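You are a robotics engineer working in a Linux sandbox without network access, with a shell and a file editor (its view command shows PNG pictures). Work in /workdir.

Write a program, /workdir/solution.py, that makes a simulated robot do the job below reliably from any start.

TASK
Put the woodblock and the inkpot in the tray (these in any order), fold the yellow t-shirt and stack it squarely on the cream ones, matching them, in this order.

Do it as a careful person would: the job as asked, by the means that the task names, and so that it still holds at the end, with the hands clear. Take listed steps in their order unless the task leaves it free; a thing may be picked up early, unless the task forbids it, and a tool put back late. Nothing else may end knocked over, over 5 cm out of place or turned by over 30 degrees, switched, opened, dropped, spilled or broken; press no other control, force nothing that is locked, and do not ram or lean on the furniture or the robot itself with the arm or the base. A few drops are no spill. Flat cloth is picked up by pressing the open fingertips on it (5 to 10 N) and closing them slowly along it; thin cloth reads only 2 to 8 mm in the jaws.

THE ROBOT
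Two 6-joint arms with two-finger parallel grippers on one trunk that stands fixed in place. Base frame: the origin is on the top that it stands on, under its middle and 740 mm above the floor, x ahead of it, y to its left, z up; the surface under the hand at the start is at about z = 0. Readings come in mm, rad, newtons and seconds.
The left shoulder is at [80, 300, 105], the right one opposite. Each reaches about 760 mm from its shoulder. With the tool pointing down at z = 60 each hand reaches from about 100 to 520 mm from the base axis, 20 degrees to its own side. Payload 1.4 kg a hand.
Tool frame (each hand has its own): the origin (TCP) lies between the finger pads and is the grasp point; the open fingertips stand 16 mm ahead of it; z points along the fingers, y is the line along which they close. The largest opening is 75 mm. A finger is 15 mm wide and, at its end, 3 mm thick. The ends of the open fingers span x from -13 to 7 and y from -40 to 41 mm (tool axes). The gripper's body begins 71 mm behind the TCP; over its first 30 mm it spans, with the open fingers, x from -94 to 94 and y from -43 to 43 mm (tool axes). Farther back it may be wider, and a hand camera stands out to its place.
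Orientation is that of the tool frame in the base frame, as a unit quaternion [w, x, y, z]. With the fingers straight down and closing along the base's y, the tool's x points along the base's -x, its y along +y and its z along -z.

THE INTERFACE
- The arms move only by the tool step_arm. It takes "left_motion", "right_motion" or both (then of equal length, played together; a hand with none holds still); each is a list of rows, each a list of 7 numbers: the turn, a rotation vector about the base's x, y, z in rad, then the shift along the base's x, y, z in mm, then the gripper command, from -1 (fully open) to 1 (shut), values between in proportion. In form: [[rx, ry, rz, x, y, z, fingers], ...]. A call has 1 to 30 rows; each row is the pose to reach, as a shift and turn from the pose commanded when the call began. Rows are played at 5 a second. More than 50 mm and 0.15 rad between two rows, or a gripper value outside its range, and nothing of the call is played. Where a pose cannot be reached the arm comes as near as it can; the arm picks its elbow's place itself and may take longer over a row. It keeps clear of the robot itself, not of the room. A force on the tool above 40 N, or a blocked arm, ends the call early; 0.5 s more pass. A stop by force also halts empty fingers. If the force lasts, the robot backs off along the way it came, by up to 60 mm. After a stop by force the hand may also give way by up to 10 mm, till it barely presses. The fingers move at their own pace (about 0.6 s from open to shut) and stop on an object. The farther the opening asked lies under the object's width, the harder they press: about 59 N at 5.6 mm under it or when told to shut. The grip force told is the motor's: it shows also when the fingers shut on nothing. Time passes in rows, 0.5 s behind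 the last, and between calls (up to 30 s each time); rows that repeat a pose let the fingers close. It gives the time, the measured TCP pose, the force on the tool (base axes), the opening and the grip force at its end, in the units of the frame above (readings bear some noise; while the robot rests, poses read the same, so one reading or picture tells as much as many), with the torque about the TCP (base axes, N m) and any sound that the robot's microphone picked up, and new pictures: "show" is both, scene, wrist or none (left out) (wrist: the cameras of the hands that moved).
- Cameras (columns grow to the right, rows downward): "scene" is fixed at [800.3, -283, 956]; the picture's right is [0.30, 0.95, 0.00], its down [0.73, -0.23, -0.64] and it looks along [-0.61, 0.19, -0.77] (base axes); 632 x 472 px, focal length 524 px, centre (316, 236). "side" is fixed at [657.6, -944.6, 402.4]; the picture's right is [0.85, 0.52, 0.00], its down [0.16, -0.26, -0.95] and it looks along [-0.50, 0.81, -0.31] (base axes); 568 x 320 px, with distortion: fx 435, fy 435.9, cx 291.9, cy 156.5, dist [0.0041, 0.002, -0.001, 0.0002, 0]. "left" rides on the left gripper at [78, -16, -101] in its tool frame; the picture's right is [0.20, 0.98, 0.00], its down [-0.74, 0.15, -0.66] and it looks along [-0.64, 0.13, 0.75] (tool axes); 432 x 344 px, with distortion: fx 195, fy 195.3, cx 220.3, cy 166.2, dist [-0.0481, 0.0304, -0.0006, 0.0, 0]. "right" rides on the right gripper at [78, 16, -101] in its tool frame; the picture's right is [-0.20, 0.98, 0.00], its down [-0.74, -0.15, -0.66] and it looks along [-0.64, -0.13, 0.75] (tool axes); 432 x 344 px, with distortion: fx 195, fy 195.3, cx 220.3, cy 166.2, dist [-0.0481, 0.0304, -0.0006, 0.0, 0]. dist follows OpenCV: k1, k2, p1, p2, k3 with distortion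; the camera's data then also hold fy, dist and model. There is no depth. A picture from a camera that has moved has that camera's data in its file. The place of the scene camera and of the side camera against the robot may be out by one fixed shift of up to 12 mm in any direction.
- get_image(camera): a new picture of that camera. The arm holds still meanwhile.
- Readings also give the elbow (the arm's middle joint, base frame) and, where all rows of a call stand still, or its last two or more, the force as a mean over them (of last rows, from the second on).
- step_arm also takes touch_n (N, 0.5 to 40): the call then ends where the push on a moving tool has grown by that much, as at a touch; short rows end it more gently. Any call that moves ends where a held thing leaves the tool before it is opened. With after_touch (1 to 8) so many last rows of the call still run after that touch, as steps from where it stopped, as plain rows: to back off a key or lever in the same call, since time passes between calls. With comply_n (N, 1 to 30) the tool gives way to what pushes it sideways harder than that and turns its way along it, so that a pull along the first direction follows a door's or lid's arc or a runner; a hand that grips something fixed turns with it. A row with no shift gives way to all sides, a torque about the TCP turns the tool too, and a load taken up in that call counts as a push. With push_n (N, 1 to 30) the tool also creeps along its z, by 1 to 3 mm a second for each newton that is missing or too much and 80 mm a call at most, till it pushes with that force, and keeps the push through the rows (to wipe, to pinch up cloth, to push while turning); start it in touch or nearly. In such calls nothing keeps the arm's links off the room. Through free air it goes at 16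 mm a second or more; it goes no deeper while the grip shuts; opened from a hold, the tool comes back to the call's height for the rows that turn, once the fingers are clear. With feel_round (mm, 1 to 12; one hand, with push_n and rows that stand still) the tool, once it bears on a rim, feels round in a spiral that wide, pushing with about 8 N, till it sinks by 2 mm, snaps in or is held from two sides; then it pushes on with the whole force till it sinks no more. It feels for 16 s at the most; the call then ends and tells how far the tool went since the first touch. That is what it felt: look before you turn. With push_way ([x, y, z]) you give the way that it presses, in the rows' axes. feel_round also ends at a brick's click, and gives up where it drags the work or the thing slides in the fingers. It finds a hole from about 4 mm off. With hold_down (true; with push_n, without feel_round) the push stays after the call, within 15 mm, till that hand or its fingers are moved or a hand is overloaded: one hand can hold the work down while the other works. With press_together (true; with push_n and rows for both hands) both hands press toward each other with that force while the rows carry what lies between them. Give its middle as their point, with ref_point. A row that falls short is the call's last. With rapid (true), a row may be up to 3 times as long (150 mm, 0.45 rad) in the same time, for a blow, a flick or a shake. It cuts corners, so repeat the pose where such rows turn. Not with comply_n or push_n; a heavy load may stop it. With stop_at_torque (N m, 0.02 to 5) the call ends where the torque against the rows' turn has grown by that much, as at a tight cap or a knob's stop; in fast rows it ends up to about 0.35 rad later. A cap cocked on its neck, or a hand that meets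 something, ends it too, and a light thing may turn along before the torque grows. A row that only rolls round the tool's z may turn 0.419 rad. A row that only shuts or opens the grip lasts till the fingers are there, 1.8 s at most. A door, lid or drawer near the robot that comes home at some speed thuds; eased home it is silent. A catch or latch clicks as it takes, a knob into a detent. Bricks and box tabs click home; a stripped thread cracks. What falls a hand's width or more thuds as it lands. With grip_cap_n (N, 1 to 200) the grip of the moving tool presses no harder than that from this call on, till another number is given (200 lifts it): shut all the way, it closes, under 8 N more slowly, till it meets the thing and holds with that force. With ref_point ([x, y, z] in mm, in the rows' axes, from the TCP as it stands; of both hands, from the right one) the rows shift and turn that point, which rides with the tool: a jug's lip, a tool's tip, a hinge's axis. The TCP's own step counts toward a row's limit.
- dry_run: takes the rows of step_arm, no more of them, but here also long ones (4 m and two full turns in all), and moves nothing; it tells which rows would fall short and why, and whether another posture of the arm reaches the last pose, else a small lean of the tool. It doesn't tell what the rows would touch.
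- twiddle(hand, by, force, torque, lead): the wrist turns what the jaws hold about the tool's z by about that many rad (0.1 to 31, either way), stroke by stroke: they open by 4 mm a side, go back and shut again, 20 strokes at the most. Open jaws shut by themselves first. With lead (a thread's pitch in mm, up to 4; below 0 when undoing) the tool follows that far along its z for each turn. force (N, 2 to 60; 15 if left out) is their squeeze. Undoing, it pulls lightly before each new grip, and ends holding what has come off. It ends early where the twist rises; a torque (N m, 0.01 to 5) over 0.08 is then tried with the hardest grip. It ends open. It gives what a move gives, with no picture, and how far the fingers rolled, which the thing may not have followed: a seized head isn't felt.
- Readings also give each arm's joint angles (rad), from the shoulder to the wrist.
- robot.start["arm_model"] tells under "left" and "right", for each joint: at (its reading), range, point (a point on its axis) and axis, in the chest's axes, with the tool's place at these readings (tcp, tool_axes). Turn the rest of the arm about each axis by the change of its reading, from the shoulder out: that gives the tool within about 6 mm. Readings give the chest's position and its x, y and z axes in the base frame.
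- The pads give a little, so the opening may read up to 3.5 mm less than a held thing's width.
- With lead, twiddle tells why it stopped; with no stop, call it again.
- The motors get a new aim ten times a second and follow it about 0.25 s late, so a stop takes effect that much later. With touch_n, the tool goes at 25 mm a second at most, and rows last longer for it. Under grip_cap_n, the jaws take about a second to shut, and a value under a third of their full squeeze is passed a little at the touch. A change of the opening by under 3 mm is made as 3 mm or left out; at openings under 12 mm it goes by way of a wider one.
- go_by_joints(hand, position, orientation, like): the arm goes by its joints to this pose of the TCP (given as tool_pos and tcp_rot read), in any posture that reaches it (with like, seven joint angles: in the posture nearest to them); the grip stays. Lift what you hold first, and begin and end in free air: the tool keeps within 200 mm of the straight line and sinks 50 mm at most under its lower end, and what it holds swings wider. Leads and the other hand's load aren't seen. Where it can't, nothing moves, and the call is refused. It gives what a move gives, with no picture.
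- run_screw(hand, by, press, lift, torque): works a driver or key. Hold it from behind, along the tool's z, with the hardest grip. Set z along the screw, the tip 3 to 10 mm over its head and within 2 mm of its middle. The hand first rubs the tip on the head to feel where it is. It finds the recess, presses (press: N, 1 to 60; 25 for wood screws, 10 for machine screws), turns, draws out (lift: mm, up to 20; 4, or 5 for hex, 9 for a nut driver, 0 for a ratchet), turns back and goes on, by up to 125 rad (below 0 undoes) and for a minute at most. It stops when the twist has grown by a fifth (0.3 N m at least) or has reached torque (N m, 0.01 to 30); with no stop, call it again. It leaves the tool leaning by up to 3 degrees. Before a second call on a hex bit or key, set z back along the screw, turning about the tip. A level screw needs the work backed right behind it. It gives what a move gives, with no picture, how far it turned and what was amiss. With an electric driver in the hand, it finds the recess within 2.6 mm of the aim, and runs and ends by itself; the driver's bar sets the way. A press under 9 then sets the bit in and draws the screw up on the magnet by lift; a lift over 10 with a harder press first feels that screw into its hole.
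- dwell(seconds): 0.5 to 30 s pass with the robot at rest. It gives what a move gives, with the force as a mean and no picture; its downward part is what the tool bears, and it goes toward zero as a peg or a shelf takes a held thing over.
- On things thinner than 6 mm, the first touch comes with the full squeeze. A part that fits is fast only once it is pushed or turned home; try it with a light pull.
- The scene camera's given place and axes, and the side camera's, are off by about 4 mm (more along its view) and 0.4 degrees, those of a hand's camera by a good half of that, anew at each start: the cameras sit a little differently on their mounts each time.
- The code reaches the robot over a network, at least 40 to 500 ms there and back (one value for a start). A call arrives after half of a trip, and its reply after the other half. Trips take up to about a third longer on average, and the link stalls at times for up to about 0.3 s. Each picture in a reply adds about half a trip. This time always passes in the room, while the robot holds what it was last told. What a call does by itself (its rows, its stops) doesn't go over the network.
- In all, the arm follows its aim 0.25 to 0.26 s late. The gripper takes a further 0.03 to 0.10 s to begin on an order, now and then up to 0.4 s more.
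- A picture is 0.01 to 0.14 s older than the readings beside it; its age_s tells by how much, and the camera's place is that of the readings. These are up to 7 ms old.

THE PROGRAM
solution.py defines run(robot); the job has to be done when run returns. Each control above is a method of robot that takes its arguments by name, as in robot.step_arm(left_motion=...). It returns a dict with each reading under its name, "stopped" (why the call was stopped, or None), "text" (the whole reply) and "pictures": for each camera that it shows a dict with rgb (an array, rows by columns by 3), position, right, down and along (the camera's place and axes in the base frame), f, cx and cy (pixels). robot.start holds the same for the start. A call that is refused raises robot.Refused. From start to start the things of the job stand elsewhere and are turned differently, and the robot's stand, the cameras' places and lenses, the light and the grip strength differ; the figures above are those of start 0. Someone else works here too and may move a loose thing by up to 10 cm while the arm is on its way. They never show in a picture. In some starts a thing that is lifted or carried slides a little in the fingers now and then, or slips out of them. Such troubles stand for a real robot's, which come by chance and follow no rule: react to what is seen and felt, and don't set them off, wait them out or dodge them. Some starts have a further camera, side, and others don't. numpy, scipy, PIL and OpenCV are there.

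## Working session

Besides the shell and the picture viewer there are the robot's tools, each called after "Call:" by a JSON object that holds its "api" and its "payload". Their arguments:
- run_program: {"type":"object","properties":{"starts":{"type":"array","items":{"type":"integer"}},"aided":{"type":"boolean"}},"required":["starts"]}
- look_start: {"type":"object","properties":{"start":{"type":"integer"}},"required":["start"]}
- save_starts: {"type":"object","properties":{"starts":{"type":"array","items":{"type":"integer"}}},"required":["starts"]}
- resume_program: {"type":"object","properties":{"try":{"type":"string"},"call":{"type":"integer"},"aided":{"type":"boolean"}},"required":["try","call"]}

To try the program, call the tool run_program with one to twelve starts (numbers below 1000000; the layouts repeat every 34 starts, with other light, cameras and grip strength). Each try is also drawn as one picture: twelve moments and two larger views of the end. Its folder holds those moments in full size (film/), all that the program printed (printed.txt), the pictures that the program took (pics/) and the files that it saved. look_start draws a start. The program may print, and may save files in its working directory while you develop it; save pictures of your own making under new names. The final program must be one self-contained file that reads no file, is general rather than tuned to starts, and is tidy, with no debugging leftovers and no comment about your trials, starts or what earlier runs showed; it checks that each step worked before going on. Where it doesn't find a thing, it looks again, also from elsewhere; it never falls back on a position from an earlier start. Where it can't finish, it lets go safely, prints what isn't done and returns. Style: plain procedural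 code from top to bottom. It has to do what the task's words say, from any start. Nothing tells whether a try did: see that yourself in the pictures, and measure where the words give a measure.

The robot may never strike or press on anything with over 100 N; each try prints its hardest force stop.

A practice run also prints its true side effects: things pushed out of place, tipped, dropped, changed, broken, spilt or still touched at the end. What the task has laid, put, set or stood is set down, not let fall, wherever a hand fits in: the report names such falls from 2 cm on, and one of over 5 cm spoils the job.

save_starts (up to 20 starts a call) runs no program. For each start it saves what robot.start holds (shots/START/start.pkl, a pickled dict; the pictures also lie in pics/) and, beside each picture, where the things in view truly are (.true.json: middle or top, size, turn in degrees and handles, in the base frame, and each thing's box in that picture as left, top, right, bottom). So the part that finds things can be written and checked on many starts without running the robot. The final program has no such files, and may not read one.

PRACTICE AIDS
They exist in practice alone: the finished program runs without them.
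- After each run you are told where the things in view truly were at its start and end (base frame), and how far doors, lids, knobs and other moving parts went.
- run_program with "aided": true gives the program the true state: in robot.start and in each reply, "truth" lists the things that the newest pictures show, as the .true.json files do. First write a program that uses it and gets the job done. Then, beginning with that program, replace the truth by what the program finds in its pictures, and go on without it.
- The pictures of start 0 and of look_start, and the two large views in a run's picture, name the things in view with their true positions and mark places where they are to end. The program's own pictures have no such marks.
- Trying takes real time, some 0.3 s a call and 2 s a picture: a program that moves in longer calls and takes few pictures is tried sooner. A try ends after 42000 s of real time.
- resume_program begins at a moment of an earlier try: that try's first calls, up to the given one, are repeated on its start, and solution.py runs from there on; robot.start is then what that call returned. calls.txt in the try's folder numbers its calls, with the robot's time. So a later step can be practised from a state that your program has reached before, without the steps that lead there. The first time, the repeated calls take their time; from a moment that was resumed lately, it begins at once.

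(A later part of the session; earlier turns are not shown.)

View /workdir/pics/m.png

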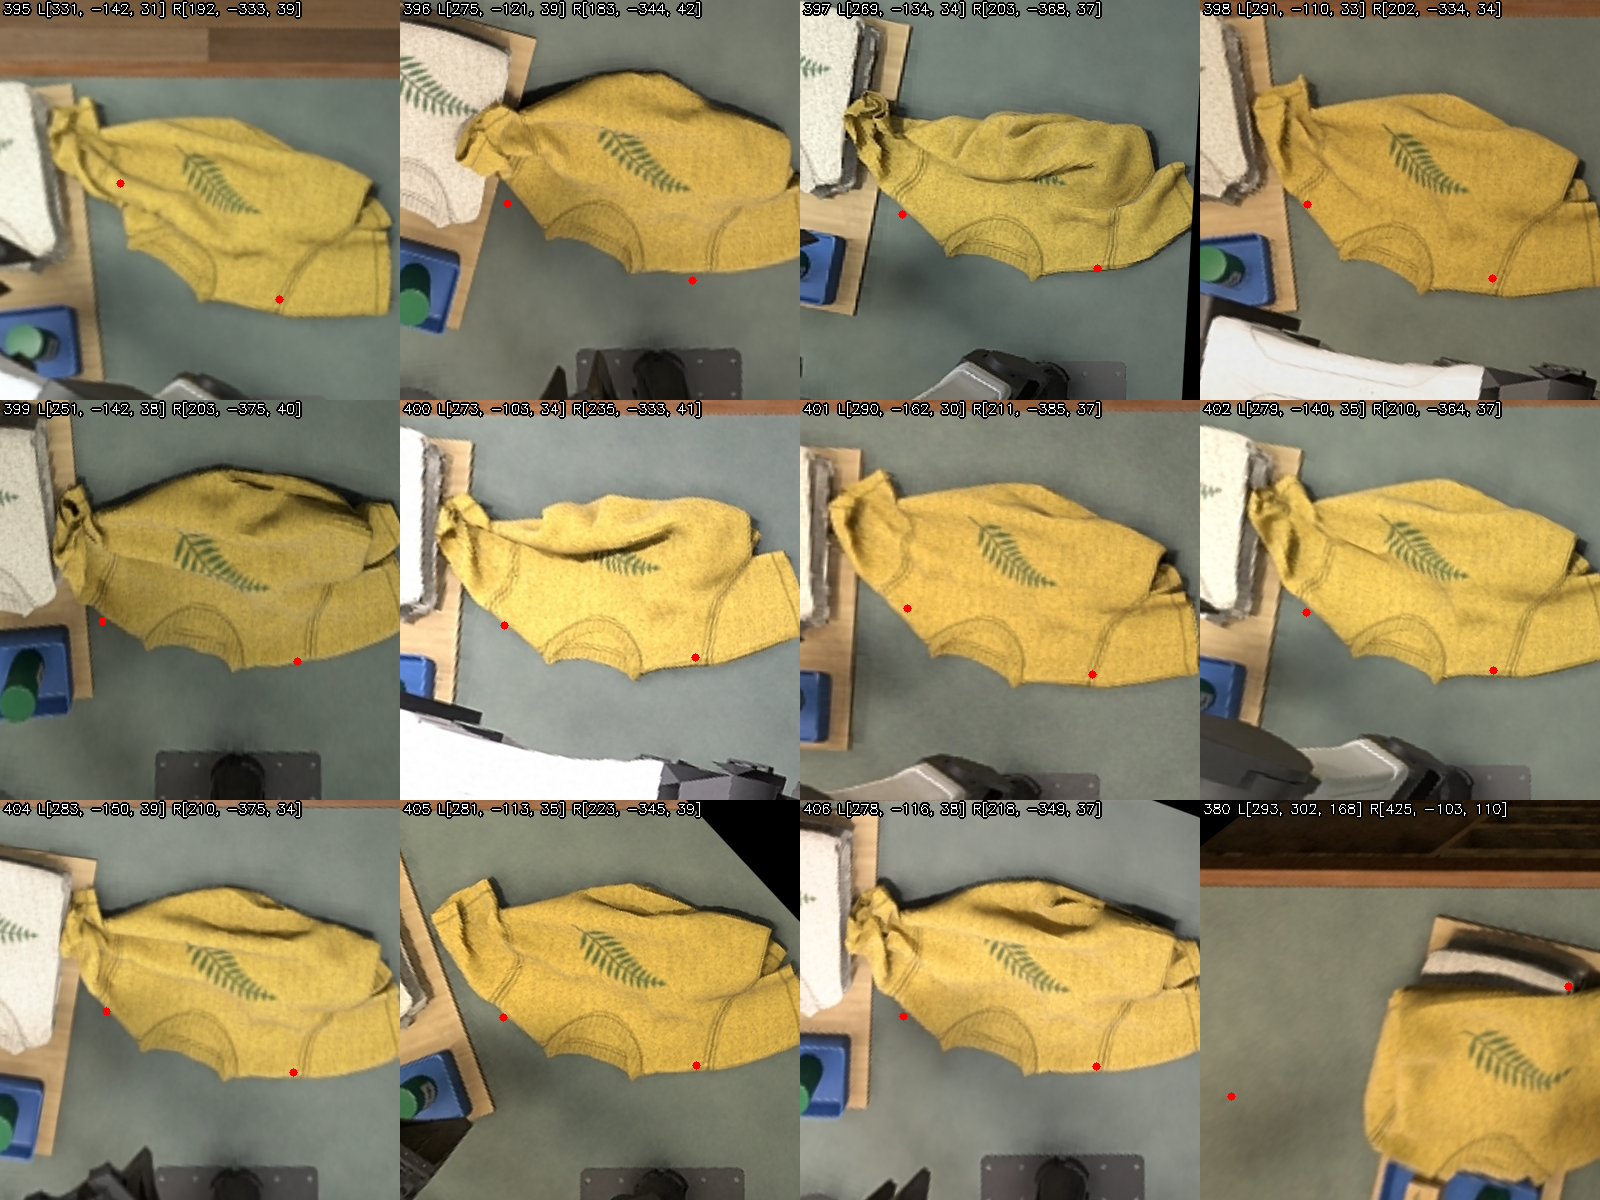

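```bash
cd /workdir; sed -n 1,430p solution.py
```

```text
"""Puts the inkpot and the woodblock in the tray, then folds the yellow t-shirt onto the cream ones.

The heap is dragged out by a sleeve until its shoulders show. Hung from these, the shirt is laid on the pile in half;
hung again from one side, it is laid down with both sides tucked under, so that its collar shows on top.

Lengths are in mm and angles in degrees, in the base frame. A frame is (x, y, heading).
"""
from itertools import product

import cv2
import numpy as np
from scipy.spatial.transform import Rotation

HANDS = ("left", "right")
OTHER = {"left": "right", "right": "left"}
BASE = {"left": np.array([60.0, 300.0, 0.0]), "right": np.array([60.0, -300.0, 0.0])}
DOWN = np.diag([-1.0, 1.0, -1.0])
TIP = 16.0
# The arm's links, the bend that is built into its elbow (rad), and the ranges of its joints (rad).
UPPER_ARM, FOREARM, WRIST, KNEE = 264.0, 252.3, 74.1, 0.24
WRIST_TO_TIP = np.array([44.0, 0.0, 166.3 + TIP])
LIMITS = np.array([[-2.58, 2.58], [-1.536, 2.059], [0.035, 3.054],
                   [-1.536, 1.536], [-1.536, 1.536], [-2.059, 2.059]])
# Balls that cover a hand (tool axes, from the fingertips) and their radii; the arm's balls follow.
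HAND_BALLS = np.array([[-3, 0, -18], [-24, 0, -56], [-20, -30, -98], [-20, 30, -98], [-68, -30, -98],
                       [-68, 30, -98], [-44, 0, -145], [-44, 0, -185], [80, 0, -120], [25, 0, -137]], float)
RADII = np.array([18, 34, 30, 30, 30, 30, 36, 42, 22, 16, 56, 44, 36, 36, 58, 66, 36, 36, 46], float)
LEANS, SWAYS = np.arange(-45.0, 106.0, 5.0), np.arange(-75.0, 76.0, 5.0)

# The newest readings and pictures, and what is known of the cameras and the tray.
now = {}


class Trouble(Exception):
    """A step has failed in a way that trying again has not mended."""


# ---------------------------------------------------------------- geometry

def wrap(angle):
    """The same angle between -180 and 180."""
    return (angle + 180.0) % 360.0 - 180.0


def unit(heading):
    """The unit vector along a heading."""
    return np.array([np.cos(np.radians(heading)), np.sin(np.radians(heading))])


def heading_of(vector):
    """The heading of a vector, seen from above."""
    return np.degrees(np.arctan2(vector[1], vector[0]))


def placed(frame, along, across):
    """The point so far along a frame's axis and so far to its left."""
    return np.asarray(frame[:2]) + along * unit(frame[2]) + across * unit(frame[2] + 90)


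def in_frame(frame, points):
    """How far along a frame's axis and how far to its left points lie."""
    return (np.asarray(points)[..., :2] - frame[:2]) @ np.array([unit(frame[2]), unit(frame[2] + 90)]).T


def at_height(points, z):
    """Points on the table, raised to z."""
    points = np.asarray(points, float)
    return np.concatenate([points, np.broadcast_to(z, points.shape[:-1])[..., None]], -1)


def radial(hand, point):
    """The heading from an arm's base to a point."""
    return heading_of(np.asarray(point[:2]) - BASE[hand][:2])


def attitude(yaw, lean, sway):
    """Tool axes. The fingers close along yaw + 90, lean toward yaw and sway toward yaw + 90."""
    lean, sway = np.broadcast_arrays(np.radians(lean), np.radians(sway))
    tilt = Rotation.from_rotvec(np.stack([sway, -lean, 0 * lean], -1).reshape(-1, 3)).as_matrix()
    turn = Rotation.from_rotvec([0, 0, np.radians(yaw)]).as_matrix()
    return (turn @ tilt @ DOWN).reshape(lean.shape + (3, 3))


# ---------------------------------------------------------------- the arms

def tool_axes(hand):
    """The tool's axes as columns."""
    return Rotation.from_quat(np.roll(now[hand + "_tcp_rot"], -1)).as_matrix()


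def tip_of(hand):
    """The point between the fingertips."""
    return np.array(now[hand + "_tool_pos"]) + TIP * tool_axes(hand)[:, 2]


def attitude_of(hand):
    """Yaw, lean and sway of a hand as it stands."""
    axes = tool_axes(hand)
    pivot = np.cross([0, 0, -1], axes[:, 2])
    tilt = pivot * np.arccos(np.clip(-axes[2, 2], -1, 1)) / max(np.linalg.norm(pivot), 1e-9)
    yaw = heading_of(-Rotation.from_rotvec(-tilt).apply(axes[:, 0]))
    yaw = radial(hand, tip_of(hand)) + wrap(yaw - radial(hand, tip_of(hand)))
    return yaw, -np.degrees(tilt[:2] @ unit(yaw + 90)), np.degrees(tilt[:2] @ unit(yaw))


def arm_shape(hand, tip, axes):
    """For fingertips at tip with any number of attitudes: the strain of each, and the arm's balls."""
    wrist = tip - axes @ WRIST_TO_TIP - BASE[hand]
    slew, radius = np.arctan2(wrist[..., 1], wrist[..., 0]), np.hypot(wrist[..., 0], wrist[..., 1])
    c, s = np.cos(slew)[..., None], np.sin(slew)[..., None]
    ahead, aside = c * axes[..., 0, :] + s * axes[..., 1, :], c * axes[..., 1, :] - s * axes[..., 0, :]
    pitch = np.arctan2(ahead[..., 2], axes[..., 2, 2])
    pitch = pitch + 2 * np.pi * (pitch < -1)
    r = radius - 20 - WRIST * np.sin(pitch)
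    z = wrist[..., 2] - 105 - WRIST * np.cos(pitch)
    span = np.hypot(r, z)
    bend = np.arccos(np.clip((span ** 2 - UPPER_ARM ** 2 - FOREARM ** 2) / (2 * UPPER_ARM * FOREARM), -1, 1))
    lift = np.arctan2(r, z) - np.arctan2(FOREARM * np.sin(bend), UPPER_ARM + FOREARM * np.cos(bend))
    joints = np.stack([slew, lift, bend + KNEE, pitch - lift - bend - KNEE,
                       np.arcsin(np.clip(-aside[..., 2], -1, 1)), np.arctan2(aside[..., 0], aside[..., 1])], -1)
    margin = np.minimum(joints - LIMITS[:, 0], LIMITS[:, 1] - joints).min(-1)

    elbow = UPPER_ARM * np.stack([np.sin(lift), np.cos(lift)], -1)
    knee = elbow - 55 * np.stack([np.cos(lift + bend + KNEE), -np.sin(lift + bend + KNEE)], -1)
    end = np.stack([r, z], -1)
    motor = end + np.stack([np.sin(pitch), np.cos(pitch)], -1) @ [[WRIST, 64], [-64, WRIST]]
    links = np.stack([motor, end, (2 * end + knee) / 3, (end + 2 * knee) / 3, knee,
                      elbow, elbow * 0.68, elbow * 0.36, elbow * 0], -2) + [20, 105]
    links = np.stack([c * links[..., 0], s * links[..., 0], links[..., 1]], -1) + BASE[hand]
    balls = np.concatenate([tip + np.einsum("...ij,kj->...ki", axes, HAND_BALLS), links], -2)

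    own = gap(balls[..., :10, :], RADII[:10], balls[..., -3:, :], RADII[-3:])
    pole = (np.hypot(balls[..., 0], balls[..., 1]) - RADII).min(-1) - 45
    floor = (balls[..., 2:, 2] - RADII[2:]).min(-1) - 45
    strain = (barrier(margin, 0.16, 0.03) + barrier(UPPER_ARM + FOREARM - span, 32, 6) + barrier(own, 45, 20)
              + barrier(pole, 20, 0) + barrier(floor, 15, -25) + barrier(radius, 100, 30))
    return strain, balls


def barrier(value, easy, hard):
    """A cost that is 0 from easy on, 1 at hard, and grows steeply beyond."""
    excess = np.maximum((easy - value) / (easy - hard), 0)
    return excess ** 2 + 10 * np.maximum(excess - 1, 0)


def gap(balls, radii, others, other_radii):
    """The least distance between two sets of balls."""
    square = ((balls ** 2).sum(-1)[..., None] + (others ** 2).sum(-1)[..., None, :]
              - 2 * balls @ np.swapaxes(others, -1, -2))
    return (np.sqrt(np.maximum(square, 0)) - radii[:, None] - other_radii).min((-1, -2))


def crowding(balls, others, room=0):
    """The cost of two arms being near each other."""
    return barrier(gap(balls, RADII, others, RADII) - room, 45, 12)


def balls_of(hand):
    """The balls of an arm as it stands."""
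    return arm_shape(hand, tip_of(hand), tool_axes(hand))[1]


def grip_options(hand, point, yaws, wish=0):
    """Level attitudes at a point for these (yaw, cost), the easiest first: (cost, yaw, lean, balls)."""
    leans = np.arange(-30.0, 46.0, 5.0)
    options = []
    for yaw, cost in yaws:
        costs = cost + ((leans - wish) / 50) ** 2 + ((yaw - radial(hand, point)) / 150) ** 2
        for rise in (35, 0):
            strain, balls = arm_shape(hand, np.add(point, [0, 0, rise]), attitude(yaw, leans, 0))
            costs = costs + strain
        options += zip(costs, [yaw] * len(leans), leans, balls)
    return sorted(options, key=lambda option: option[0])[:80]


def yaws_for(hand, point, closing, slack):
    """The yaws that close the fingers along this heading, or within slack of it, each with its cost."""
    return [(radial(hand, point) + wrap(closing - 90 + half_turn + off - radial(hand, point)), (off / 25) ** 2)
            for half_turn in (0, 180) for off in np.arange(-slack, slack + 1, 5)]


def best_grips(options):
    """Of each hand's options, those that are easiest together: their cost, the yaws and the leans."""
    lists = list(options.values())
    total = np.array([option[0] for option in lists[0]])
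    if len(lists) == 2:
        first, second = (np.array([option[3] for option in each]) for each in lists)
        total = total[:, None] + [option[0] for option in lists[1]] + crowding(first[:, None], second)
    picks = {hand: options[hand][k] for hand, k in zip(options, np.unravel_index(total.argmin(), total.shape))}
    return total.min(), {hand: picks[hand][1] for hand in picks}, {hand: picks[hand][2] for hand in picks}


def easiest_leans(costs, first):
    """The smooth sequence of (lean, sway) from first on that has the least sum of the rows' costs."""
    total = costs[0] + ((LEANS[:, None] - first[0]) ** 2 + (SWAYS - first[1]) ** 2) / 150
    total[(abs(LEANS[:, None] - first[0]) > 18) | (abs(SWAYS - first[1]) > 18)] += 1e4
    steps = np.arange(-3, 4)
    effort = (steps[:, None] ** 2 + steps ** 2).ravel() / 12
    choices = []
    for cost in costs[1:]:
        near = np.lib.stride_tricks.sliding_window_view(np.pad(total, 3, constant_values=1e9), (7, 7))
        near = near.reshape(total.shape + (49,)) + effort
        choices.append(near.argmin(-1))
        total = near.min(-1) + cost
    cells = [np.unravel_index(total.argmin(), total.shape)]
    for choice in reversed(choices):
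        i, j = cells[-1]
        cells.append((i + choice[i, j] // 7 - 3, j + choice[i, j] % 7 - 3))
    return cells[::-1]


def sample_ways(ways, speed):
    """Rows (x, y, z, yaw, opening) through the waypoints, equally many for each hand."""
    rows = {hand: [np.array([*tip_of(hand), attitude_of(hand)[0], now["opening"][hand]])] for hand in ways}
    for k in range(max(len(way) for way in ways.values())):
        goals = {}
        for hand, way in ways.items():
            goals[hand] = rows[hand][-1].copy()
            given = way[min(k, len(way) - 1)]
            goals[hand][:len(given)] = given
        count = max(max(np.linalg.norm(goals[hand][:3] - rows[hand][-1][:3]) / (speed / 5),
                        abs(goals[hand][3] - rows[hand][-1][3]) / 15, 1) for hand in ways)
        for hand in ways:
            rows[hand] += list(np.linspace(rows[hand][-1], goals[hand], int(np.ceil(count - 0.2)) + 1)[1:])
    return {hand: np.array(rows[hand][1:]) for hand in ways}


def plan(ways, speed, leans, room):
    """Rows (tip, axes, opening) for each hand, leant so as to reach and to keep clear of the other arm."""
    rows = sample_ways(ways, speed)
    spare = max([np.ceil(max(abs(attitude_of(hand)[1] - lean), abs(attitude_of(hand)[2])) / 15) - len(rows[hand])
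                 for hand, lean in leans.items()] + [0])
    axes, costs, balls, chosen = {}, {}, {}, {}
    for hand in ways:
        rows[hand] = np.vstack([rows[hand][:1]] * int(spare) + [rows[hand]])
        wish = ((LEANS[:, None] - leans.get(hand, 0)) ** 2 + SWAYS ** 2) / 90 ** 2
        axes[hand] = np.array([attitude(row[3], LEANS[:, None], SWAYS) for row in rows[hand]])
        strains, balls[hand] = zip(*[arm_shape(hand, row[:3], each) for row, each in zip(rows[hand], axes[hand])])
        costs[hand] = np.array(strains) + wish
        if len(ways) == 2 and not any(now["opening"].values()):
            # Fingers that tilt along the line between the hands twist the cloth that they carry.
            line = unit(heading_of(rows["left"][-1] - rows["right"][-1]))
            costs[hand] += (axes[hand][..., :2, 2] @ line / 0.7) ** 2
        if hand in leans:
            costs[hand][-1] += 1e3 * (wish > 1e-6)
    count = len(rows[hand])
    taken = {hand: [balls_of(hand)] * count for hand in HANDS if hand not in ways}
    for hand in list(ways) * len(ways):
        crowd = [crowding(mine, others, room) for mine, others in zip(balls[hand], taken.get(OTHER[hand], []))]
        total = costs[hand] + (np.array(crowd) if crowd else 0)
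        chosen[hand] = easiest_leans(total, attitude_of(hand)[1:])
        taken[hand] = [each[cell] for each, cell in zip(balls[hand], chosen[hand])]
    return {hand: [(row[:3], each[cell], row[4]) for row, each, cell in zip(rows[hand], axes[hand], chosen[hand])]
            for hand in ways}


def play(rows, **options):
    """Runs rows (tip, axes, opening) as shifts from where the hands stand."""
    count = len(next(iter(rows.values())))
    for first in range(0, count, 30):
        call = dict(options)
        if first + 30 < count:
            call.pop("show", None)
        for hand in rows:
            start, facing = np.array(now[hand + "_tool_pos"]), tool_axes(hand)
            motion = [[*Rotation.from_matrix(axes @ facing.T).as_rotvec(), *(tip - TIP * axes[:, 2] - start),
                       np.clip(1 - opening / 37.5, -1, 1)] for tip, axes, opening in rows[hand][first:first + 30]]
            call[hand + "_motion"] = np.array(motion).tolist()
            now["opening"][hand] = rows[hand][first:first + 30][-1][2]
        if "push_n" not in call:
            call["rapid"] = True
        now.update({"pictures": {}} | now["robot"].step_arm(**call))
        if now["stopped"] or "out of reach" in now["text"]:
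            return


def soften(rows):
    """The rows, with more put in wherever a turn between two of them would be too long for the arm."""
    last = {hand: (tip_of(hand), tool_axes(hand)) for hand in rows}
    result = {hand: [] for hand in rows}
    for step in zip(*rows.values()):
        turns = {hand: Rotation.from_matrix(row[1] @ last[hand][1].T).as_rotvec() for hand, row in zip(rows, step)}
        parts = 1 + int(max(np.linalg.norm(turn) for turn in turns.values()) / 0.44)
        for hand, (tip, axes, opening) in zip(rows, step):
            for share in np.arange(1, parts + 1) / parts:
                result[hand].append((last[hand][0] + share * (tip - last[hand][0]),
                                     Rotation.from_rotvec(share * turns[hand]).as_matrix() @ last[hand][1], opening))
            last[hand] = (tip, axes)
    return result


def move(ways, speed=350, leans=None, wait=0, **options):
    """Takes the fingertips through waypoints (x, y, z[, yaw[, opening]]), and rests there for wait rows.

    A hand in leans ends level with that lean.
    """
    for room in (0, 20, 40):
        rows = soften(plan(ways, speed, leans or {}, room))
        play({hand: rows[hand] + rows[hand][-1:] * wait for hand in rows}, **options)
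        if "meet the other arm" not in now["text"]:
            return
        # Empty hands part and begin again; with something held, the arms tilt apart and then finish the move.
        if all(now["opening"].values()):
            play({hand: [(tip_of(hand) + [0, 60 * outward, 25], tool_axes(hand), now["opening"][hand])]
                  for hand, outward in zip(HANDS, (1, -1))})
        else:
            ways = {hand: [tip_of(hand)] * 2 + way[-1:] for hand, way in ways.items()}


# ---------------------------------------------------------------- seeing

# Maps show the table from above, on this grid.
CELL = 2.0
CORNER = np.array([0.0, -840.0])
GRID = np.stack(np.meshgrid(np.arange(0, 680, CELL), np.arange(-840, 760, CELL), indexing="ij"), -1)
SQUARE = np.array([[-0.5, -0.5], [0.5, -0.5], [0.5, 0.5], [-0.5, 0.5]])
PILE_TOP, PILE_LENGTH, PILE_WIDTH, BOARD_WIDTH, TRAY_FLOOR = 48.0, 229.0, 189.0, 220.0, 10.0
PILE_OUTLINE = np.array([[-98, -55], [-86, -89], [103, -80], [108, 0], [103, 80], [-86, 89], [-98, 55]], float)
# Each rigid thing's outline in its own frame, and the heights of its foot and its top.
SHAPES = {"tray": (SQUARE * [85, 180], 6.0, 28.0),
          "pile": (PILE_OUTLINE, PILE_TOP, PILE_TOP),
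          "pile's corner": (PILE_OUTLINE, 10.0, PILE_TOP),
          "inkpot": (21 * unit(np.arange(0, 360, 20)).T, 0.0, 40.0),
          "woodblock": (SQUARE * [48, 36], 0.0, 20.0)}
# The shirt's upper edge: how far it lies below the neck's points, at these distances from its middle.
EDGE_ACROSS, EDGE_BELOW = [0, 25, 40, 54, 67, 100, 140], [13, 12, 8, 0, 10, 29, 45]


def project(camera, points):
    """Pixels of points, and their depths."""
    rays = np.asarray(points, float) - camera["position"]
    depth = rays @ camera["along"]
    x, y = (rays @ camera[axis] / np.maximum(depth, 1.0) for axis in ("right", "down"))
    x, y = np.clip(x, -3, 3), np.clip(y, -3, 3)
    if camera.get("dist") is not None:
        k1, k2, p1, p2, k3 = camera["dist"]
        r = np.minimum(x * x + y * y, 3.0)
        scale = 1 + r * (k1 + r * (k2 + r * k3))
        x, y = (x * scale + 2 * p1 * x * y + p2 * (r + 2 * x * x), y * scale + p1 * (r + 2 * y * y) + 2 * p2 * x * y)
    pixels = np.stack([camera["f"] * x + camera["cx"], camera.get("fy", camera["f"]) * y + camera["cy"]], -1)
    return pixels, depth


def from_above(camera, image, z, grid=GRID):
    """An image of the camera's, drawn onto a level grid at height z; 0 where the camera does not look."""
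    pixels, depth = project(camera, at_height(grid, z))
    pixels = np.where(depth[..., None] > 1, pixels, -9).astype(np.float32)
    return cv2.remap(image.astype(np.float32), pixels[..., 0], pixels[..., 1], cv2.INTER_LINEAR)


def read_map(image, points):
    """The values of a map at points on the table."""
    cells = ((np.asarray(points) - CORNER) / CELL).astype(np.float32)
    flat = cells.reshape(-1, 2)
    flat = np.pad(flat, ((0, -len(flat) % 256), (0, 0))).reshape(-1, 256, 2)
    values = cv2.remap(image.astype(np.float32), flat[..., 1], flat[..., 0], cv2.INTER_LINEAR)
    return values.ravel()[:cells.size // 2].reshape(cells.shape[:-1])


def pixels_in(camera, points):
    """The pixels that the hull of these points covers."""
    hull = cv2.convexHull(project(camera, points)[0].astype(np.int32))
    return cv2.fillConvexPoly(np.zeros(camera["rgb"].shape[:2], np.uint8), hull, 1)


def shadow_of(camera, balls, margin):
    """The pixels that these balls of an arm cover."""
    mask = np.zeros(camera["rgb"].shape[:2], np.uint8)
    pixels, depths = project(camera, balls)
    for pixel, depth, radius in zip(pixels, depths, RADII):
        if depth > radius:
            cv2.circle(mask, tuple(pixel.astype(int)), int(camera["f"] * (radius + margin) / depth), 1, -1)
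    return mask > 0


def own_fingers(camera, hand):
    """The pixels of a hand's camera that show the hand itself."""
    half = now[hand + "_grip_width"] / 2
    parts = [[(x, side * (half + y), z) for x, y, z in
              ((6, -1, 1), (6, 5, 1), (-13, -1, 1), (-13, 5, 1), (-80, -1, -80), (-80, 27, -80),
               (-2, -1, -80), (-2, 27, -75), (-2, 25, -62))] for side in (-1, 1)]
    parts.append([(x, y, z) for x in (-4, -90) for y in (-58, 58) for z in (-84, -150)])
    mask = np.max([pixels_in(camera, tip_of(hand) + np.array(part) @ tool_axes(hand).T) for part in parts], 0)
    return cv2.dilate(mask, np.ones((7, 7), np.uint8)) > 0


def hues(camera):
    """A picture's colours as logarithms: red over green, green over blue, and green."""
    red, green, blue = np.moveaxis(np.log(cv2.GaussianBlur(camera["rgb"].astype(np.float32), (0, 0), 0.7) + 4), 2, 0)
    return np.stack([red - green, green - blue, green], -1)


def table_hues(camera):
    """The colour of the bare table in this camera, against which all other colours are judged."""
    samples = from_above(camera, hues(camera), 0.0, GRID[50:235:3, 210:720:3]).reshape(-1, 3)
    grey = samples[(abs(samples[:, :2] - [-0.03, 0.12]).max(1) < 0.2) & (samples[:, 2] > 3)]
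    return np.median(grey[grey[:, 2] > np.median(grey[:, 2]) - 0.4], 0)


def look(name):
    """The newest picture of a camera, with its colours, its field (middle, radius) and what the arms leave free."""
    pictures = now["pictures"] if name in now["pictures"] else now["robot"].get_image(camera=name)["pictures"]
    camera = dict(pictures[name])
    camera["position"] = camera["position"] + now["scene shift"] * (name == "scene")
    camera["field"] = (tip_of(name), 330) if name in HANDS else (BASE["left"] + [270, -100, 0], 560)
    camera["warm"], camera["golden"], camera["bright"] = np.moveaxis(hues(camera) - now["table"][name], 2, 0)
    covered = [own_fingers(camera, hand) if hand == name else shadow_of(camera, balls_of(hand), 12) for hand in HANDS]
    camera["free"] = ~(covered[0] | covered[1])
    return camera


def likeness(camera, name):
    """+1 where a picture has this thing's colour, -1 where it has another, 0 where something is in the way."""
    warm, golden, bright = camera["warm"], camera["golden"], camera["bright"]
    margins = {"tray": (-golden - 0.24, -warm - 0.05),
               "pile": ((bright - 0.25) / 2, 0.11 - golden),
               "pile's corner": (2 * (warm - 0.04), 0.16 - golden, golden + 0.16),
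               "inkpot": (golden / 2 - warm - 0.12, golden + 0.06, -warm - 0.06),
               "woodblock": ((warm + golden - 0.18) / 2, warm + 0.08, golden - warm + 0.09),
               "shirt": (golden - 0.37, golden - 1.3 * warm - 0.14)}[name]
    score = np.clip(np.min(margins, 0) / 0.06, -1, 1)
    if name == "pile's corner":
        # Close up, the pile's top may be too bright to show any colour.
        score = np.where((camera["rgb"].min(-1) > 210) & (bright > 0.2), 1, score)
    if name == "woodblock":
        # The board's edge and the pile's side have much the same colour as the block.
        edge = [(*placed(now["tray"], along, across), z)
                for along in (-56, 316) for across, z in ((85, 6), (116, 6), (90, 45))]
        score = np.where(pixels_in(camera, edge), np.minimum(score, 0), score)
    cover = {"tray": "inkpot", "pile": "shirt"}.get(name)
```

```bash
cd /workdir; sed -n 430,872p solution.py
```

```text
    cover = {"tray": "inkpot", "pile": "shirt"}.get(name)
    clear = camera["free"] & (likeness(camera, cover) <= 0) if cover else camera["free"]
    return np.where(clear, score, np.maximum(score, 0) * (name != "pile"))


def fit_shape(camera, score, name, guess, lift):
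    """The frame near guess in which a thing's silhouette best covers its colour, and the goodness of that fit."""
    outline, foot, top = SHAPES[name]
    size = np.linalg.norm(outline, axis=1).max()
    cell = size / 70
    steps = np.arange(-130, 131) * cell
    seen = from_above(camera, score, top + lift, guess[:2] + np.stack(np.meshgrid(steps, steps, indexing="ij"), -1))
    eye = np.asarray(camera["position"])
    shrink = (eye[2] - top - lift) / (eye[2] - foot - lift)

    def masks(frame):
        """The thing's top, and its top with its sides."""
        corners = np.array([placed(frame, *corner) for corner in outline])
        for points in (corners, np.vstack([corners, eye[:2] + shrink * (corners - eye[:2])])):
            cells = np.round(16 * ((points - guess[:2])[:, ::-1] / cell + 130)).astype(np.int32)
            yield cv2.fillConvexPoly(np.zeros(seen.shape, np.uint8), cv2.convexHull(cells), 1, shift=4)

    on_top, on_sides = np.minimum(seen, 0) * 0.7, np.maximum(seen, 0.3 * seen)

    def cover(frame):
        """Its top must have its colour; its sides, which may lie in shade, count for less."""
        return sum(cv2.mean(values, mask)[0] * cv2.countNonZero(mask)
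                   for values, mask in zip((on_top, on_sides), masks(frame)))

    turns = {"woodblock": range(0, 180, 30), "tray": (-20, 0, 20), "pile": (-20, 0, 20)}.get(name, [0])
    frames = [np.add(guess, [0, 0, turn]) for turn in turns]
    may_turn = name not in ("inkpot", "pile's corner")
    moves = np.vstack([np.zeros(3), np.eye(3), -np.eye(3)]) * [1, 1, 70 / size * may_turn]
    for step in np.repeat([8, 4, 2, 1], 5) * cell:
        frames = [max(frame + step * moves, key=cover) for frame in frames]
        frames = sorted(frames, key=cover)[-1 if step < 5 * cell else 0:]
    face, whole = masks(frames[-1])
    ring = cv2.dilate(whole, np.ones((41, 41))) - cv2.dilate(whole, np.ones((11, 11)))
    return frames[-1], cv2.mean(np.maximum(seen, 0), face)[0] - 2 * cv2.mean(np.maximum(seen, 0), ring)[0]


def find(name, camera, field=None, lift=0.0, misses=()):
    """The frame of a rigid thing that this picture shows within a field, or None; misses were tried in vain."""
    outline, _, top = SHAPES[name]
    near, within = field or camera["field"]
    score = likeness(camera, name)
    seen = np.maximum(from_above(camera, score, top + lift), 0)
    width = np.ptp(outline, axis=0).mean() / CELL
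    response = cv2.blur(seen, (int(width),) * 2) - cv2.blur(seen, (int(2.5 * width),) * 2)
    response[np.linalg.norm(GRID - near[:2], axis=-1) > within] = 0
    fits = [(None, 0.35 if name == "tray" else 0.55)]
    for _ in range(3):
        peak = np.unravel_index(response.argmax(), response.shape)
        if response[peak] > 0.2:
            frame, goodness = fit_shape(camera, score, name, np.append(GRID[peak], 0), lift)
            fits.append((frame, goodness - 0.2 * sum(np.linalg.norm(frame[:2] - miss[:2]) < 40 for miss in misses)))
        response[np.linalg.norm(GRID - GRID[peak], axis=-1) < 1.2 * width * CELL] = 0
    return max(fits, key=lambda fit: fit[1])[0]


def pile_beside(hand, pile):
    """The pile's frame as told by its corner next to a hand's fingertips, where the hand's tilt matters least."""
    camera = look(hand)
    circle = at_height(tip_of(hand)[:2] + 70 * unit(np.arange(0, 360, 10)).T, PILE_TOP)
    near = pixels_in(camera, circle) * camera["free"]
    return fit_shape(camera, likeness(camera, "pile's corner") * near, "pile's corner", pile, 0)[0]


def behind_pile(camera, pile):
    """A map of the table that the pile hides from a camera."""
    eye = np.asarray(camera["position"])
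    crossing = GRID + (eye[:2] - GRID) * PILE_TOP / eye[2]
    return (abs(in_frame(pile, crossing)) < [PILE_LENGTH / 2, PILE_WIDTH / 2]).all(-1)


def shirt_map(camera, z):
    """The yellow shirt from above: +1 on it (its print too), -1 beside it, 0 where that is not seen."""
    steep = np.linalg.norm(GRID - camera["position"][:2], axis=-1) < 2.2 * (camera["position"][2] - z)
    seen = from_above(camera, likeness(camera, "shirt"), z) * steep
    yellow = cv2.morphologyEx((seen > 0.1).astype(np.uint8), cv2.MORPH_OPEN, np.ones((3, 3)))
    # The shirt is the largest yellow patch, with those that only a finger or an arm parts from it.
    covered = from_above(camera, ~camera["free"], z) * cv2.dilate(yellow, np.ones((31, 31))) > 0
    labels = cv2.connectedComponents(cv2.dilate(yellow | covered, np.ones((3, 3))))[1] * yellow
    patch = yellow * (labels == np.bincount(labels.ravel(), yellow.ravel()).argmax()) * (yellow.sum() > 150)
    cv2.drawContours(patch, cv2.findContours(patch, cv2.RETR_EXTERNAL, cv2.CHAIN_APPROX_NONE)[0], -1, 1, -1)
    core, near = cv2.erode(patch, np.ones((3, 3))) > 0, cv2.dilate(patch, np.ones((5, 5))) > 0
    return np.where(core, 1, np.where(near, seen, -abs(seen))).astype(np.float32)


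def distance_to_edge(shirt):
    """Signed distance to the shirt's edge, positive outside."""
    inside = (shirt > 0).astype(np.uint8)
    outward, inward = (np.minimum(cv2.distanceTransform(mask, cv2.DIST_L2, 5), 99) for mask in (1 - inside, inside))
    return CELL * (outward - inward + inside - 0.5)


def find_collar(shirt, guess, doubt, span, buried):
    """The misfit and the frame of the shirt's upper edge (between the neck's points, down the body) near a guess.

    span is the stretch of that edge to look at; buried is the misfit of a piece that has more cloth beyond it.
    """
    across = np.linspace(*span, 45)
    line = np.stack([np.interp(abs(across), EDGE_ACROSS, EDGE_BELOW), across], -1)
    weights = np.interp(abs(across), [70, 132], [1, 0.5])
    # The back of the neck may lie lower than it does on a flat shirt.
    leeway = np.interp(abs(across), [20, 50], [0.3, 1])
    distance = distance_to_edge(shirt)

    def misfit(frames):
        """The mean distance from the line in each of these frames to the edge that is seen."""
        along = unit(frames[:, 2]).T[:, None]
        points = frames[:, None, :2] + line[:, :1] * along + line[:, 1:] * along[..., ::-1] * [-1, 1]
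        beyond, outside = read_map(shirt, points - 9 * along), read_map(distance, points)
        errors = np.where(abs(beyond) < 0.05, 3, np.minimum(np.maximum(-outside, outside * leeway), 9))
        return np.where(beyond > 0.5, buried, errors) @ weights / weights.sum()

    steps = np.stack(np.meshgrid(*[np.linspace(-1, 1, 25)] * 3), -1).reshape(-1, 3)
    frames = guess + steps * doubt
    for spread in (0.12, 0.02):
        costs = misfit(frames) + 0.6 * (((frames - guess) / doubt) ** 2).sum(1)
        frames = frames[costs.argmin()] + steps[::7] * spread * doubt
    return misfit(frames).min(), frames[misfit(frames).argmin()]


def edge_along(shirt, start, heading, length):
    """How far from start, going along heading, the shirt is first seen; nan where its edge is hidden."""
    steps = np.arange(0.0, length)
    values = read_map(shirt, start + steps[:, None] * unit(heading))
    first = np.argmax(values > 0.1)
    return steps[first] - 0.5 if first > 4 and values[first - 4] < -0.3 else np.nan


def end_of(shirt, heading, radius, near=None):
    """The middle of the cloth within radius of the shirt's farthest point along heading, or None."""
    points = GRID[shirt > 0]
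    if near is not None:
        points = points[np.linalg.norm(points - near[:2], axis=1) < 70]
    if len(points) < 100:
        return None
    tip = points[np.argsort(points @ unit(heading))[-6:]].mean(0)
    return points[np.linalg.norm(points - tip, axis=1) < radius].mean(0)


def inside_edge(shirt, point, inward, inset, doubt):
    """The point so far inside the shirt's edge, on the line through a point near it; that point if no edge is seen."""
    depth = edge_along(shirt, point - (inset + doubt + 5) * unit(inward), inward, 2 * doubt + 5)
    return point if np.isnan(depth) else point + (depth - doubt - 5) * unit(inward)


# ---------------------------------------------------------------- moves of the hands

TRAVEL, HOVER = 140.0, 36.0
# How far a hand sways as it presses on the pile with both fingers alike.
GIVE = {"left": -1.5, "right": 1.2}


def here(hand):
    """Where a hand stands, as a waypoint."""
    return np.array([*tip_of(hand), attitude_of(hand)[0]])


def holds(hand):
    """Whether a hand is shut on something."""
    return now["opening"][hand] == 0 and now[hand + "_grip_width"] > 0.5


def swing(hand, goal, yaw, opening):
    """Waypoints up to the height of travel and round the arm's base to goal."""
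    start = here(hand)
    start[2] = max(start[2], TRAVEL)
    polar = [(np.linalg.norm(point[:2] - BASE[hand][:2]), radial(hand, point), point[2], roll - radial(hand, point))
             for point, roll in ((start, start[3]), (np.asarray(goal), yaw))]
    return [start] + [(*(BASE[hand][:2] + r * unit(heading)), z, heading + roll, opening)
                      for r, heading, z, roll in np.linspace(*polar, 4)[1:]]


def hidden(balls, points):
    """Which of the points an arm hides from the scene camera."""
    rays = points - now["scene"]["position"]
    rays /= np.linalg.norm(rays, axis=1, keepdims=True)
    centres = balls - now["scene"]["position"]
    return ((centres ** 2).sum(1) - (rays @ centres.T) ** 2 < (RADII + 15) ** 2).any(1)


def parking(hand, points):
    """Waypoints to the nearest place where an arm hides least of these points."""
    options = []
    for heading in range(-105, 61, 15) if hand == "right" else range(-30, 61, 15):
        for radius in (220, 380) if heading <= 30 else (220,):
            tip = np.array([*(BASE[hand][:2] + radius * unit(heading)), 170])
            strain, balls = arm_shape(hand, tip, attitude(heading, 10, 0))
            cost = hidden(balls, points).mean() + np.linalg.norm(tip - tip_of(hand)) / 8000
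            options.append((cost + strain / 10 + (abs(tip[1]) < 140), heading, *tip))
    _, heading, *tip = min(options)
    return swing(hand, tip, heading, now["opening"][hand])


def clear_view(frame, length, width, z):
    """The scene camera's picture of a rectangle, taken with the arms out of the way; of two if one will not do."""
    points = at_height([placed(frame, a * length, b * width) for a in np.linspace(-0.5, 0.5, 9)
                        for b in np.linspace(-0.5, 0.5, 9)], z)
    pictures = []
    while len(pictures) < 2 and len(points) > 4:
        move({hand: parking(hand, points) for hand in HANDS}, 600, show="scene")
        pictures.append(look("scene"))
        points = points[hidden(balls_of("left"), points) | hidden(balls_of("right"), points)]
    first, last = pictures[0], pictures[-1]
    return first | {key: np.where(first["free"], first[key], last[key]) for key in ("warm", "golden", "bright", "free")}


def views(frame, length, width, z):
    """Pictures of a rectangle, as many as it takes: the scene camera's, then a hand's from several places."""
    yield clear_view(frame, length, width, z)
    hand = "left" if frame[1] > -100 else "right"
    radius = np.clip(np.linalg.norm(frame[:2] - BASE[hand][:2]) - 90, 210, 380)
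    for heading in radial(hand, frame) + np.array([0, -20, 20]):
        spot = (*(BASE[hand][:2] + radius * unit(heading)), 230)
        move(giving_way({hand: swing(hand, spot, heading, 75)}), 500, wait=1, show="wrist")
        yield look(hand)


def locate(name, frame, length, width, misses=()):
    """The frame of a rigid thing that is expected in or near a rectangle."""
    for camera in views(frame, length, width, 20):
        found = find(name, camera, misses=misses)
        if found is not None:
            return found
    raise Trouble(f"the {name} is nowhere to be seen")


def let_go(hands, opening, **options):
    """Opens the fingers and draws them back and up; a tilted hand rises so that its lower finger does not dig in."""
    rows = {}
    for hand in hands:
        tip, axes, width = tip_of(hand), tool_axes(hand), now[hand + "_grip_width"]
        lift = (opening - width) / 2 * abs(axes[2, 1])
        rows[hand] = [(tip - back * axes[:, 2] + [0, 0, rise + lift], axes, width + share * (opening - width))
                      for back, rise, share in ((0, 0, 0.6), (0, 0, 1), (12, 3, 1), (25, 20, 1))]
    play(rows, **options)


def giving_way(ways):
    """The ways, and one for the other hand: if it holds cloth, it stays and may tilt; else it steps aside if near."""
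    for hand, outward in zip(HANDS, (1, -1)):
        if hand not in ways and holds(hand):
            return ways | {hand: [tip_of(hand)]}
        if hand not in ways:
            edge = max(outward * point[1] for point in ways[OTHER[hand]]) + 260
            if outward * tip_of(hand)[1] < edge:
                return ways | {hand: swing(hand, (290, outward * max(edge + 30, 300), 170), 0, now["opening"][hand])}
    return ways


def hover(points, yaws, z, opening, **wishes):
    """Brings open hands just over their points, each with the easiest of its yaws; returns their leans."""
    _, yaws, leans = best_grips({hand: grip_options(hand, (*points[hand], z), yaws[hand], wishes.get(hand, 0))
                                 for hand in points})
    ways = {hand: swing(hand, (*point, 110 + z / 2), yaws[hand], opening) + [(*point, z + HOVER, yaws[hand], opening)]
            for hand, point in points.items()}
    move(giving_way(ways), 500, leans, wait=1, show="wrist")
    return leans


def thickness(hand):
    """How thick the cloth in the jaws is; jaws that have hardly begun to squeeze it read much wider."""
    return now[hand + "_grip_width"] * (0.62 if now[hand + "_gripper_force"] < 8 else 1)


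def pinch(points, z, leans, opening, widths, force, nudges, sways):
    """Presses the open fingertips on the cloth and shuts them; a hand in sways is swayed so as to be truly level.

    A hand that holds less or more than widths tries again, shifted by the first or the second of its nudges.
    """
    for tries_left in (2, 1, 0):
        aims = {}
        for hand, point in points.items():
            # A leaning hand slides forward as it presses.
            aim = point - leans[hand] / 4 * unit(here(hand)[3])
            aims[hand] = [(*aim, max(tip_of(hand)[2], z + 25), here(hand)[3], opening), (*aim, z + 7)]
        move(giving_way(aims), 100, {hand: leans[hand] for hand in points})
        for hand in filter(sways.get, sways):
            turn = Rotation.from_rotvec(np.radians(sways[hand]) * np.append(unit(here(hand)[3]), 0)).as_matrix()
            play({hand: [(tip_of(hand), turn @ tool_axes(hand), opening)]})
        if_level = {hand: attitude_of(hand)[2] + GIVE[hand] for hand in sways}
        play({hand: [(tip_of(hand), tool_axes(hand), share * opening) for share in (1, 1, 1, 0.6, 0.25, 0)]
              for hand in points}, push_n=force, push_way=[0, 0, -1])
        if now["stopped"]:
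            play({hand: [(tip_of(hand), tool_axes(hand), 0)] for hand in points})
        held = {hand: thickness(hand) for hand in points}
        points = {hand: point + nudges[hand][int(held[hand] > widths[1])] for hand, point in points.items()
                  if held[hand] < 1.1 or tries_left and not widths[0] <= held[hand] <= widths[1]}
        if not points:
            return
        # A hand that bears on one finger gives way toward level, which tells how to set it next time.
        sways = {hand: sways[hand] + 1.5 * np.clip(attitude_of(hand)[2] - if_level[hand], -2, 2) for hand in sways}
        let_go(points, opening)
        force = 10
    raise Trouble("the fingers do not get hold of the shirt")


def carry(ways, speed, **options):
    """Moves hands that hold the shirt, and makes sure that they still do."""
    move(ways, speed, **options)
    if not all(holds(hand) or now["opening"][hand] > 0 for hand in ways):
        raise Trouble("the shirt has slipped out of the fingers")


def upright(hand, waypoint):
    """The lean with which a hand can end level at a waypoint; none where that would strain the arm."""
    cost, _, leans = best_grips({hand: grip_options(hand, waypoint[:3], [(waypoint[3], 0)])})
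    return leans if cost < 1.5 else {}


def allowance(droop, height):
    """How much farther out and higher a drooping hand aims: it points down when it is low, and ahead when high."""
    return droop * np.array([np.interp(height, [30, 170, 350], shares) for shares in ([1, 0.65, 0.35], [0.3, 0.8, 1])])


def reach(frame, hand, along, radius):
    """How far to the left of a frame's axis, so far along it, a hand is at this radius from its arm's base."""
    base = in_frame(frame, BASE[hand])
    return base[1] + np.sqrt(max(radius ** 2 - (along - base[0]) ** 2, 0))


# ---------------------------------------------------------------- the things that go in the tray

# How high above its foot each thing is gripped, and how far it is lifted to pass over the tray's rim.
GRIP_HEIGHT = {"inkpot": 15.0, "woodblock": 5.0}
LIFT = {"inkpot": 54.0, "woodblock": 49.0}
# The open fingers' outline (tool axes, from their tips) about as high up as the pile's top.
FINGER_OUTLINE = np.array([[x, y, -42] for x in (7, -48) for y in (-56, 0, 56)], float)


def grip_for(name, frame, pile):
    """The easiest yaw and lean for the left hand to take a thing with, clear of the pile."""
    if name == "inkpot":
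        yaws = [(radial("left", frame) + roll, 0) for roll in range(-105, 106, 15)]
    else:
        the_long_way = [(yaw, 0.6) for yaw, _ in yaws_for("left", frame, frame[2], 0)]
        yaws = yaws_for("left", frame, frame[2] + 90, 0) + the_long_way
    options = []
    for each in yaws:
        for cost, yaw, lean, _ in grip_options("left", (*frame[:2], GRIP_HEIGHT[name]), [each]):
            outline = in_frame(pile, frame[:2] + FINGER_OUTLINE @ attitude(yaw, lean, 0)[:2].T)
            room = (abs(outline) - [PILE_LENGTH / 2, PILE_WIDTH / 2]).max(1).min()
            options.append((cost + barrier(room, 15, 0), yaw, lean))
    return min(options)[1:]


def pick_up(name, frame, pile):
    """Closes in on a thing under the left hand's camera and grips it. Tells whether it holds it."""
    yaw, lean = grip_for(name, frame, pile)
    way, height = swing("left", (*frame[:2], TRAVEL), yaw, 75), 62.0
    aside = {"right": swing("right", (280, -330, 170), 0, 75)} if tip_of("right")[1] > -280 else {}
    for _ in range(6):
        move(aside | {"left": way + [(*frame[:2], height, yaw)]}, 500, {"left": lean}, wait=1, show="wrist")
        aside = {}
        seen = find(name, look("left"), (tip_of("left"), 130))
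        if seen is None:
            return False
        askew = 0 if name == "inkpot" else wrap(2 * (seen[2] - frame[2])) / 2
        steady = np.linalg.norm(seen[:2] - frame[:2]) < (25 if height > 30 else 10) and abs(askew) < 12
        if steady and height < 30:
            play({"left": [(tip_of("left"), tool_axes("left"), 0)] * 2}, grip_cap_n=40)
            return 28 < now["left_grip_width"] < 54
        frame = seen
        if steady:
            yaw += askew
            way, height = [(*frame[:2], 55, yaw)], GRIP_HEIGHT[name]
        else:
            yaw, lean = grip_for(name, frame, pile)
            way, height = [(*tip_of("left")[:2], 75), (*frame[:2], 75, yaw)], 62.0
    return False


def set_down(name, across, pile):
    """Carries what the left hand holds low over the table, and sets it in the tray so far from its middle."""
    start, held_lean, tray = tip_of("left"), attitude_of("left")[1], now["tray"]
    corner = placed(tray, 15, max(140, in_frame(tray, placed(pile, -PILE_LENGTH / 2, PILE_WIDTH / 2))[1] + 56))
    low = start[2] + (25 if in_frame(tray, start)[1] > 130 else LIFT[name])
    way = [(*start[:2], low - 12), (*start[:2], low), (*(corner + 0.25 * (start[:2] - corner)), low)]
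    for tries_left in (2, 1, 0):
        slot = placed(tray, 0, across)
        options = grip_options("left", (*slot, start[2] + 30), yaws_for("left", slot, tray[2] + 90, 10))
        _, yaw, lean, _ = min(options, key=lambda option: option[0] + ((option[2] - held_lean) / 25) ** 2)
        high = start[2] + LIFT[name] + 24 * abs(np.sin(np.radians(lean - held_lean)))
        way += [(*corner, high, yaw)] if way else []
        move({"left": way + [(*slot, high, yaw)]}, 160, {"left": lean}, wait=1, show="wrist")
        if "left the tool" in now["text"] or now["left_grip_width"] < 28:
            break
        seen = find("tray", look("left"), (tip_of("left"), 160))
        if seen is None:
            move({"left": [(*corner, high), (*start[:2], low), start]}, 160, {"left": held_lean}, wait=1)
            break
        steady, way = np.linalg.norm(seen[:2] - tray[:2]) < 35, []
        tray = now["tray"] = seen
        if steady or not tries_left:
            slot = placed(tray, 0, across)
            move({"left": [(*slot, high), (*slot, high - LIFT[name] + TRAY_FLOOR)]}, 80, {"left": lean}, wait=1)
            break
    let_go(["left"], max(now["left_grip_width"], 36) + 13, show="wrist")


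def stow(name, across, pile):
    """Puts a thing in the tray, so far from its middle. Returns how far from there it is seen to lie."""
    misses = []
    frame = find(name, now["overview"])
    for _ in range(7):
        if frame is None:
            frame = locate(name, np.array([*placed(pile, -40, 200), pile[2]]), 380, 340, misses)
        if (abs(in_frame(now["tray"], frame)) < [24, 72]).all():
            return in_frame(now["tray"], frame)[1]
        if pick_up(name, frame, pile):
            set_down(name, across, pile)
            frame = find(name, look("left"), (placed(now["tray"], 0, across), 35), TRAY_FLOOR)
        else:
            misses += [frame] if now["opening"]["left"] else []
            let_go(["left"], 75)
            frame = None
        if frame is None:
            now["tray"] = locate("tray", now["tray"], 140, 240)
    raise Trouble(f"the {name} could not be put in the tray")


# ---------------------------------------------------------------- the shirt

# From the shirt's middle: where its shoulders are held (and how far inside its edge), and the line of the left fold.
SHOULDERS, INSET, FOLD_LINE = {"left": 111.0, "right": -128.0}, 5.0, 90.0
# The halved shirt: its length, how far from its ends the hands take it, and how far to the pile's right it lies.
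LENGTH, FROM_END, SHIFT = 228.0, {"left": 27.0, "right": 79.0}, 42.0
# The hands' way that halves the shirt: how far beyond the collar's place, how high above the pile, what share
# of HEM_LAG the right hand stays behind, and what share of HEM_SLANT both keep to the left.
HALVING = [(70, 420, 1, 1), (170, 370, 1, 0.7), (258, 307, 1, 0.2), (266, 228, 0.3, 0), (256, 217, 0.3, 0)]
HEM_LAG, HEM_SLANT = 45.0, 35.0
# The hands' way that folds the sides: how far left of the pile's middle, how high above it, and the left one's lag.
FOLDING = [(60, 372, 16), (40, 295, 16), (-106, 162, 8), (-101, 154, 8), (61, 28, 0), (71, 12, 0)]
LAST_HOLD = FOLDING[-1][0]
# How many times more a hand sags when it is held high than when it presses on the pile, and how far above its
# fingertips the joint is at which it droops.
SAG, DROOP_LEVER = {"left": 1.8, "right": 2.8}, 230.0
# The heading along which the cuff that is taken sticks out of the heap.
SLEEVE_HEADING = 108.0
```

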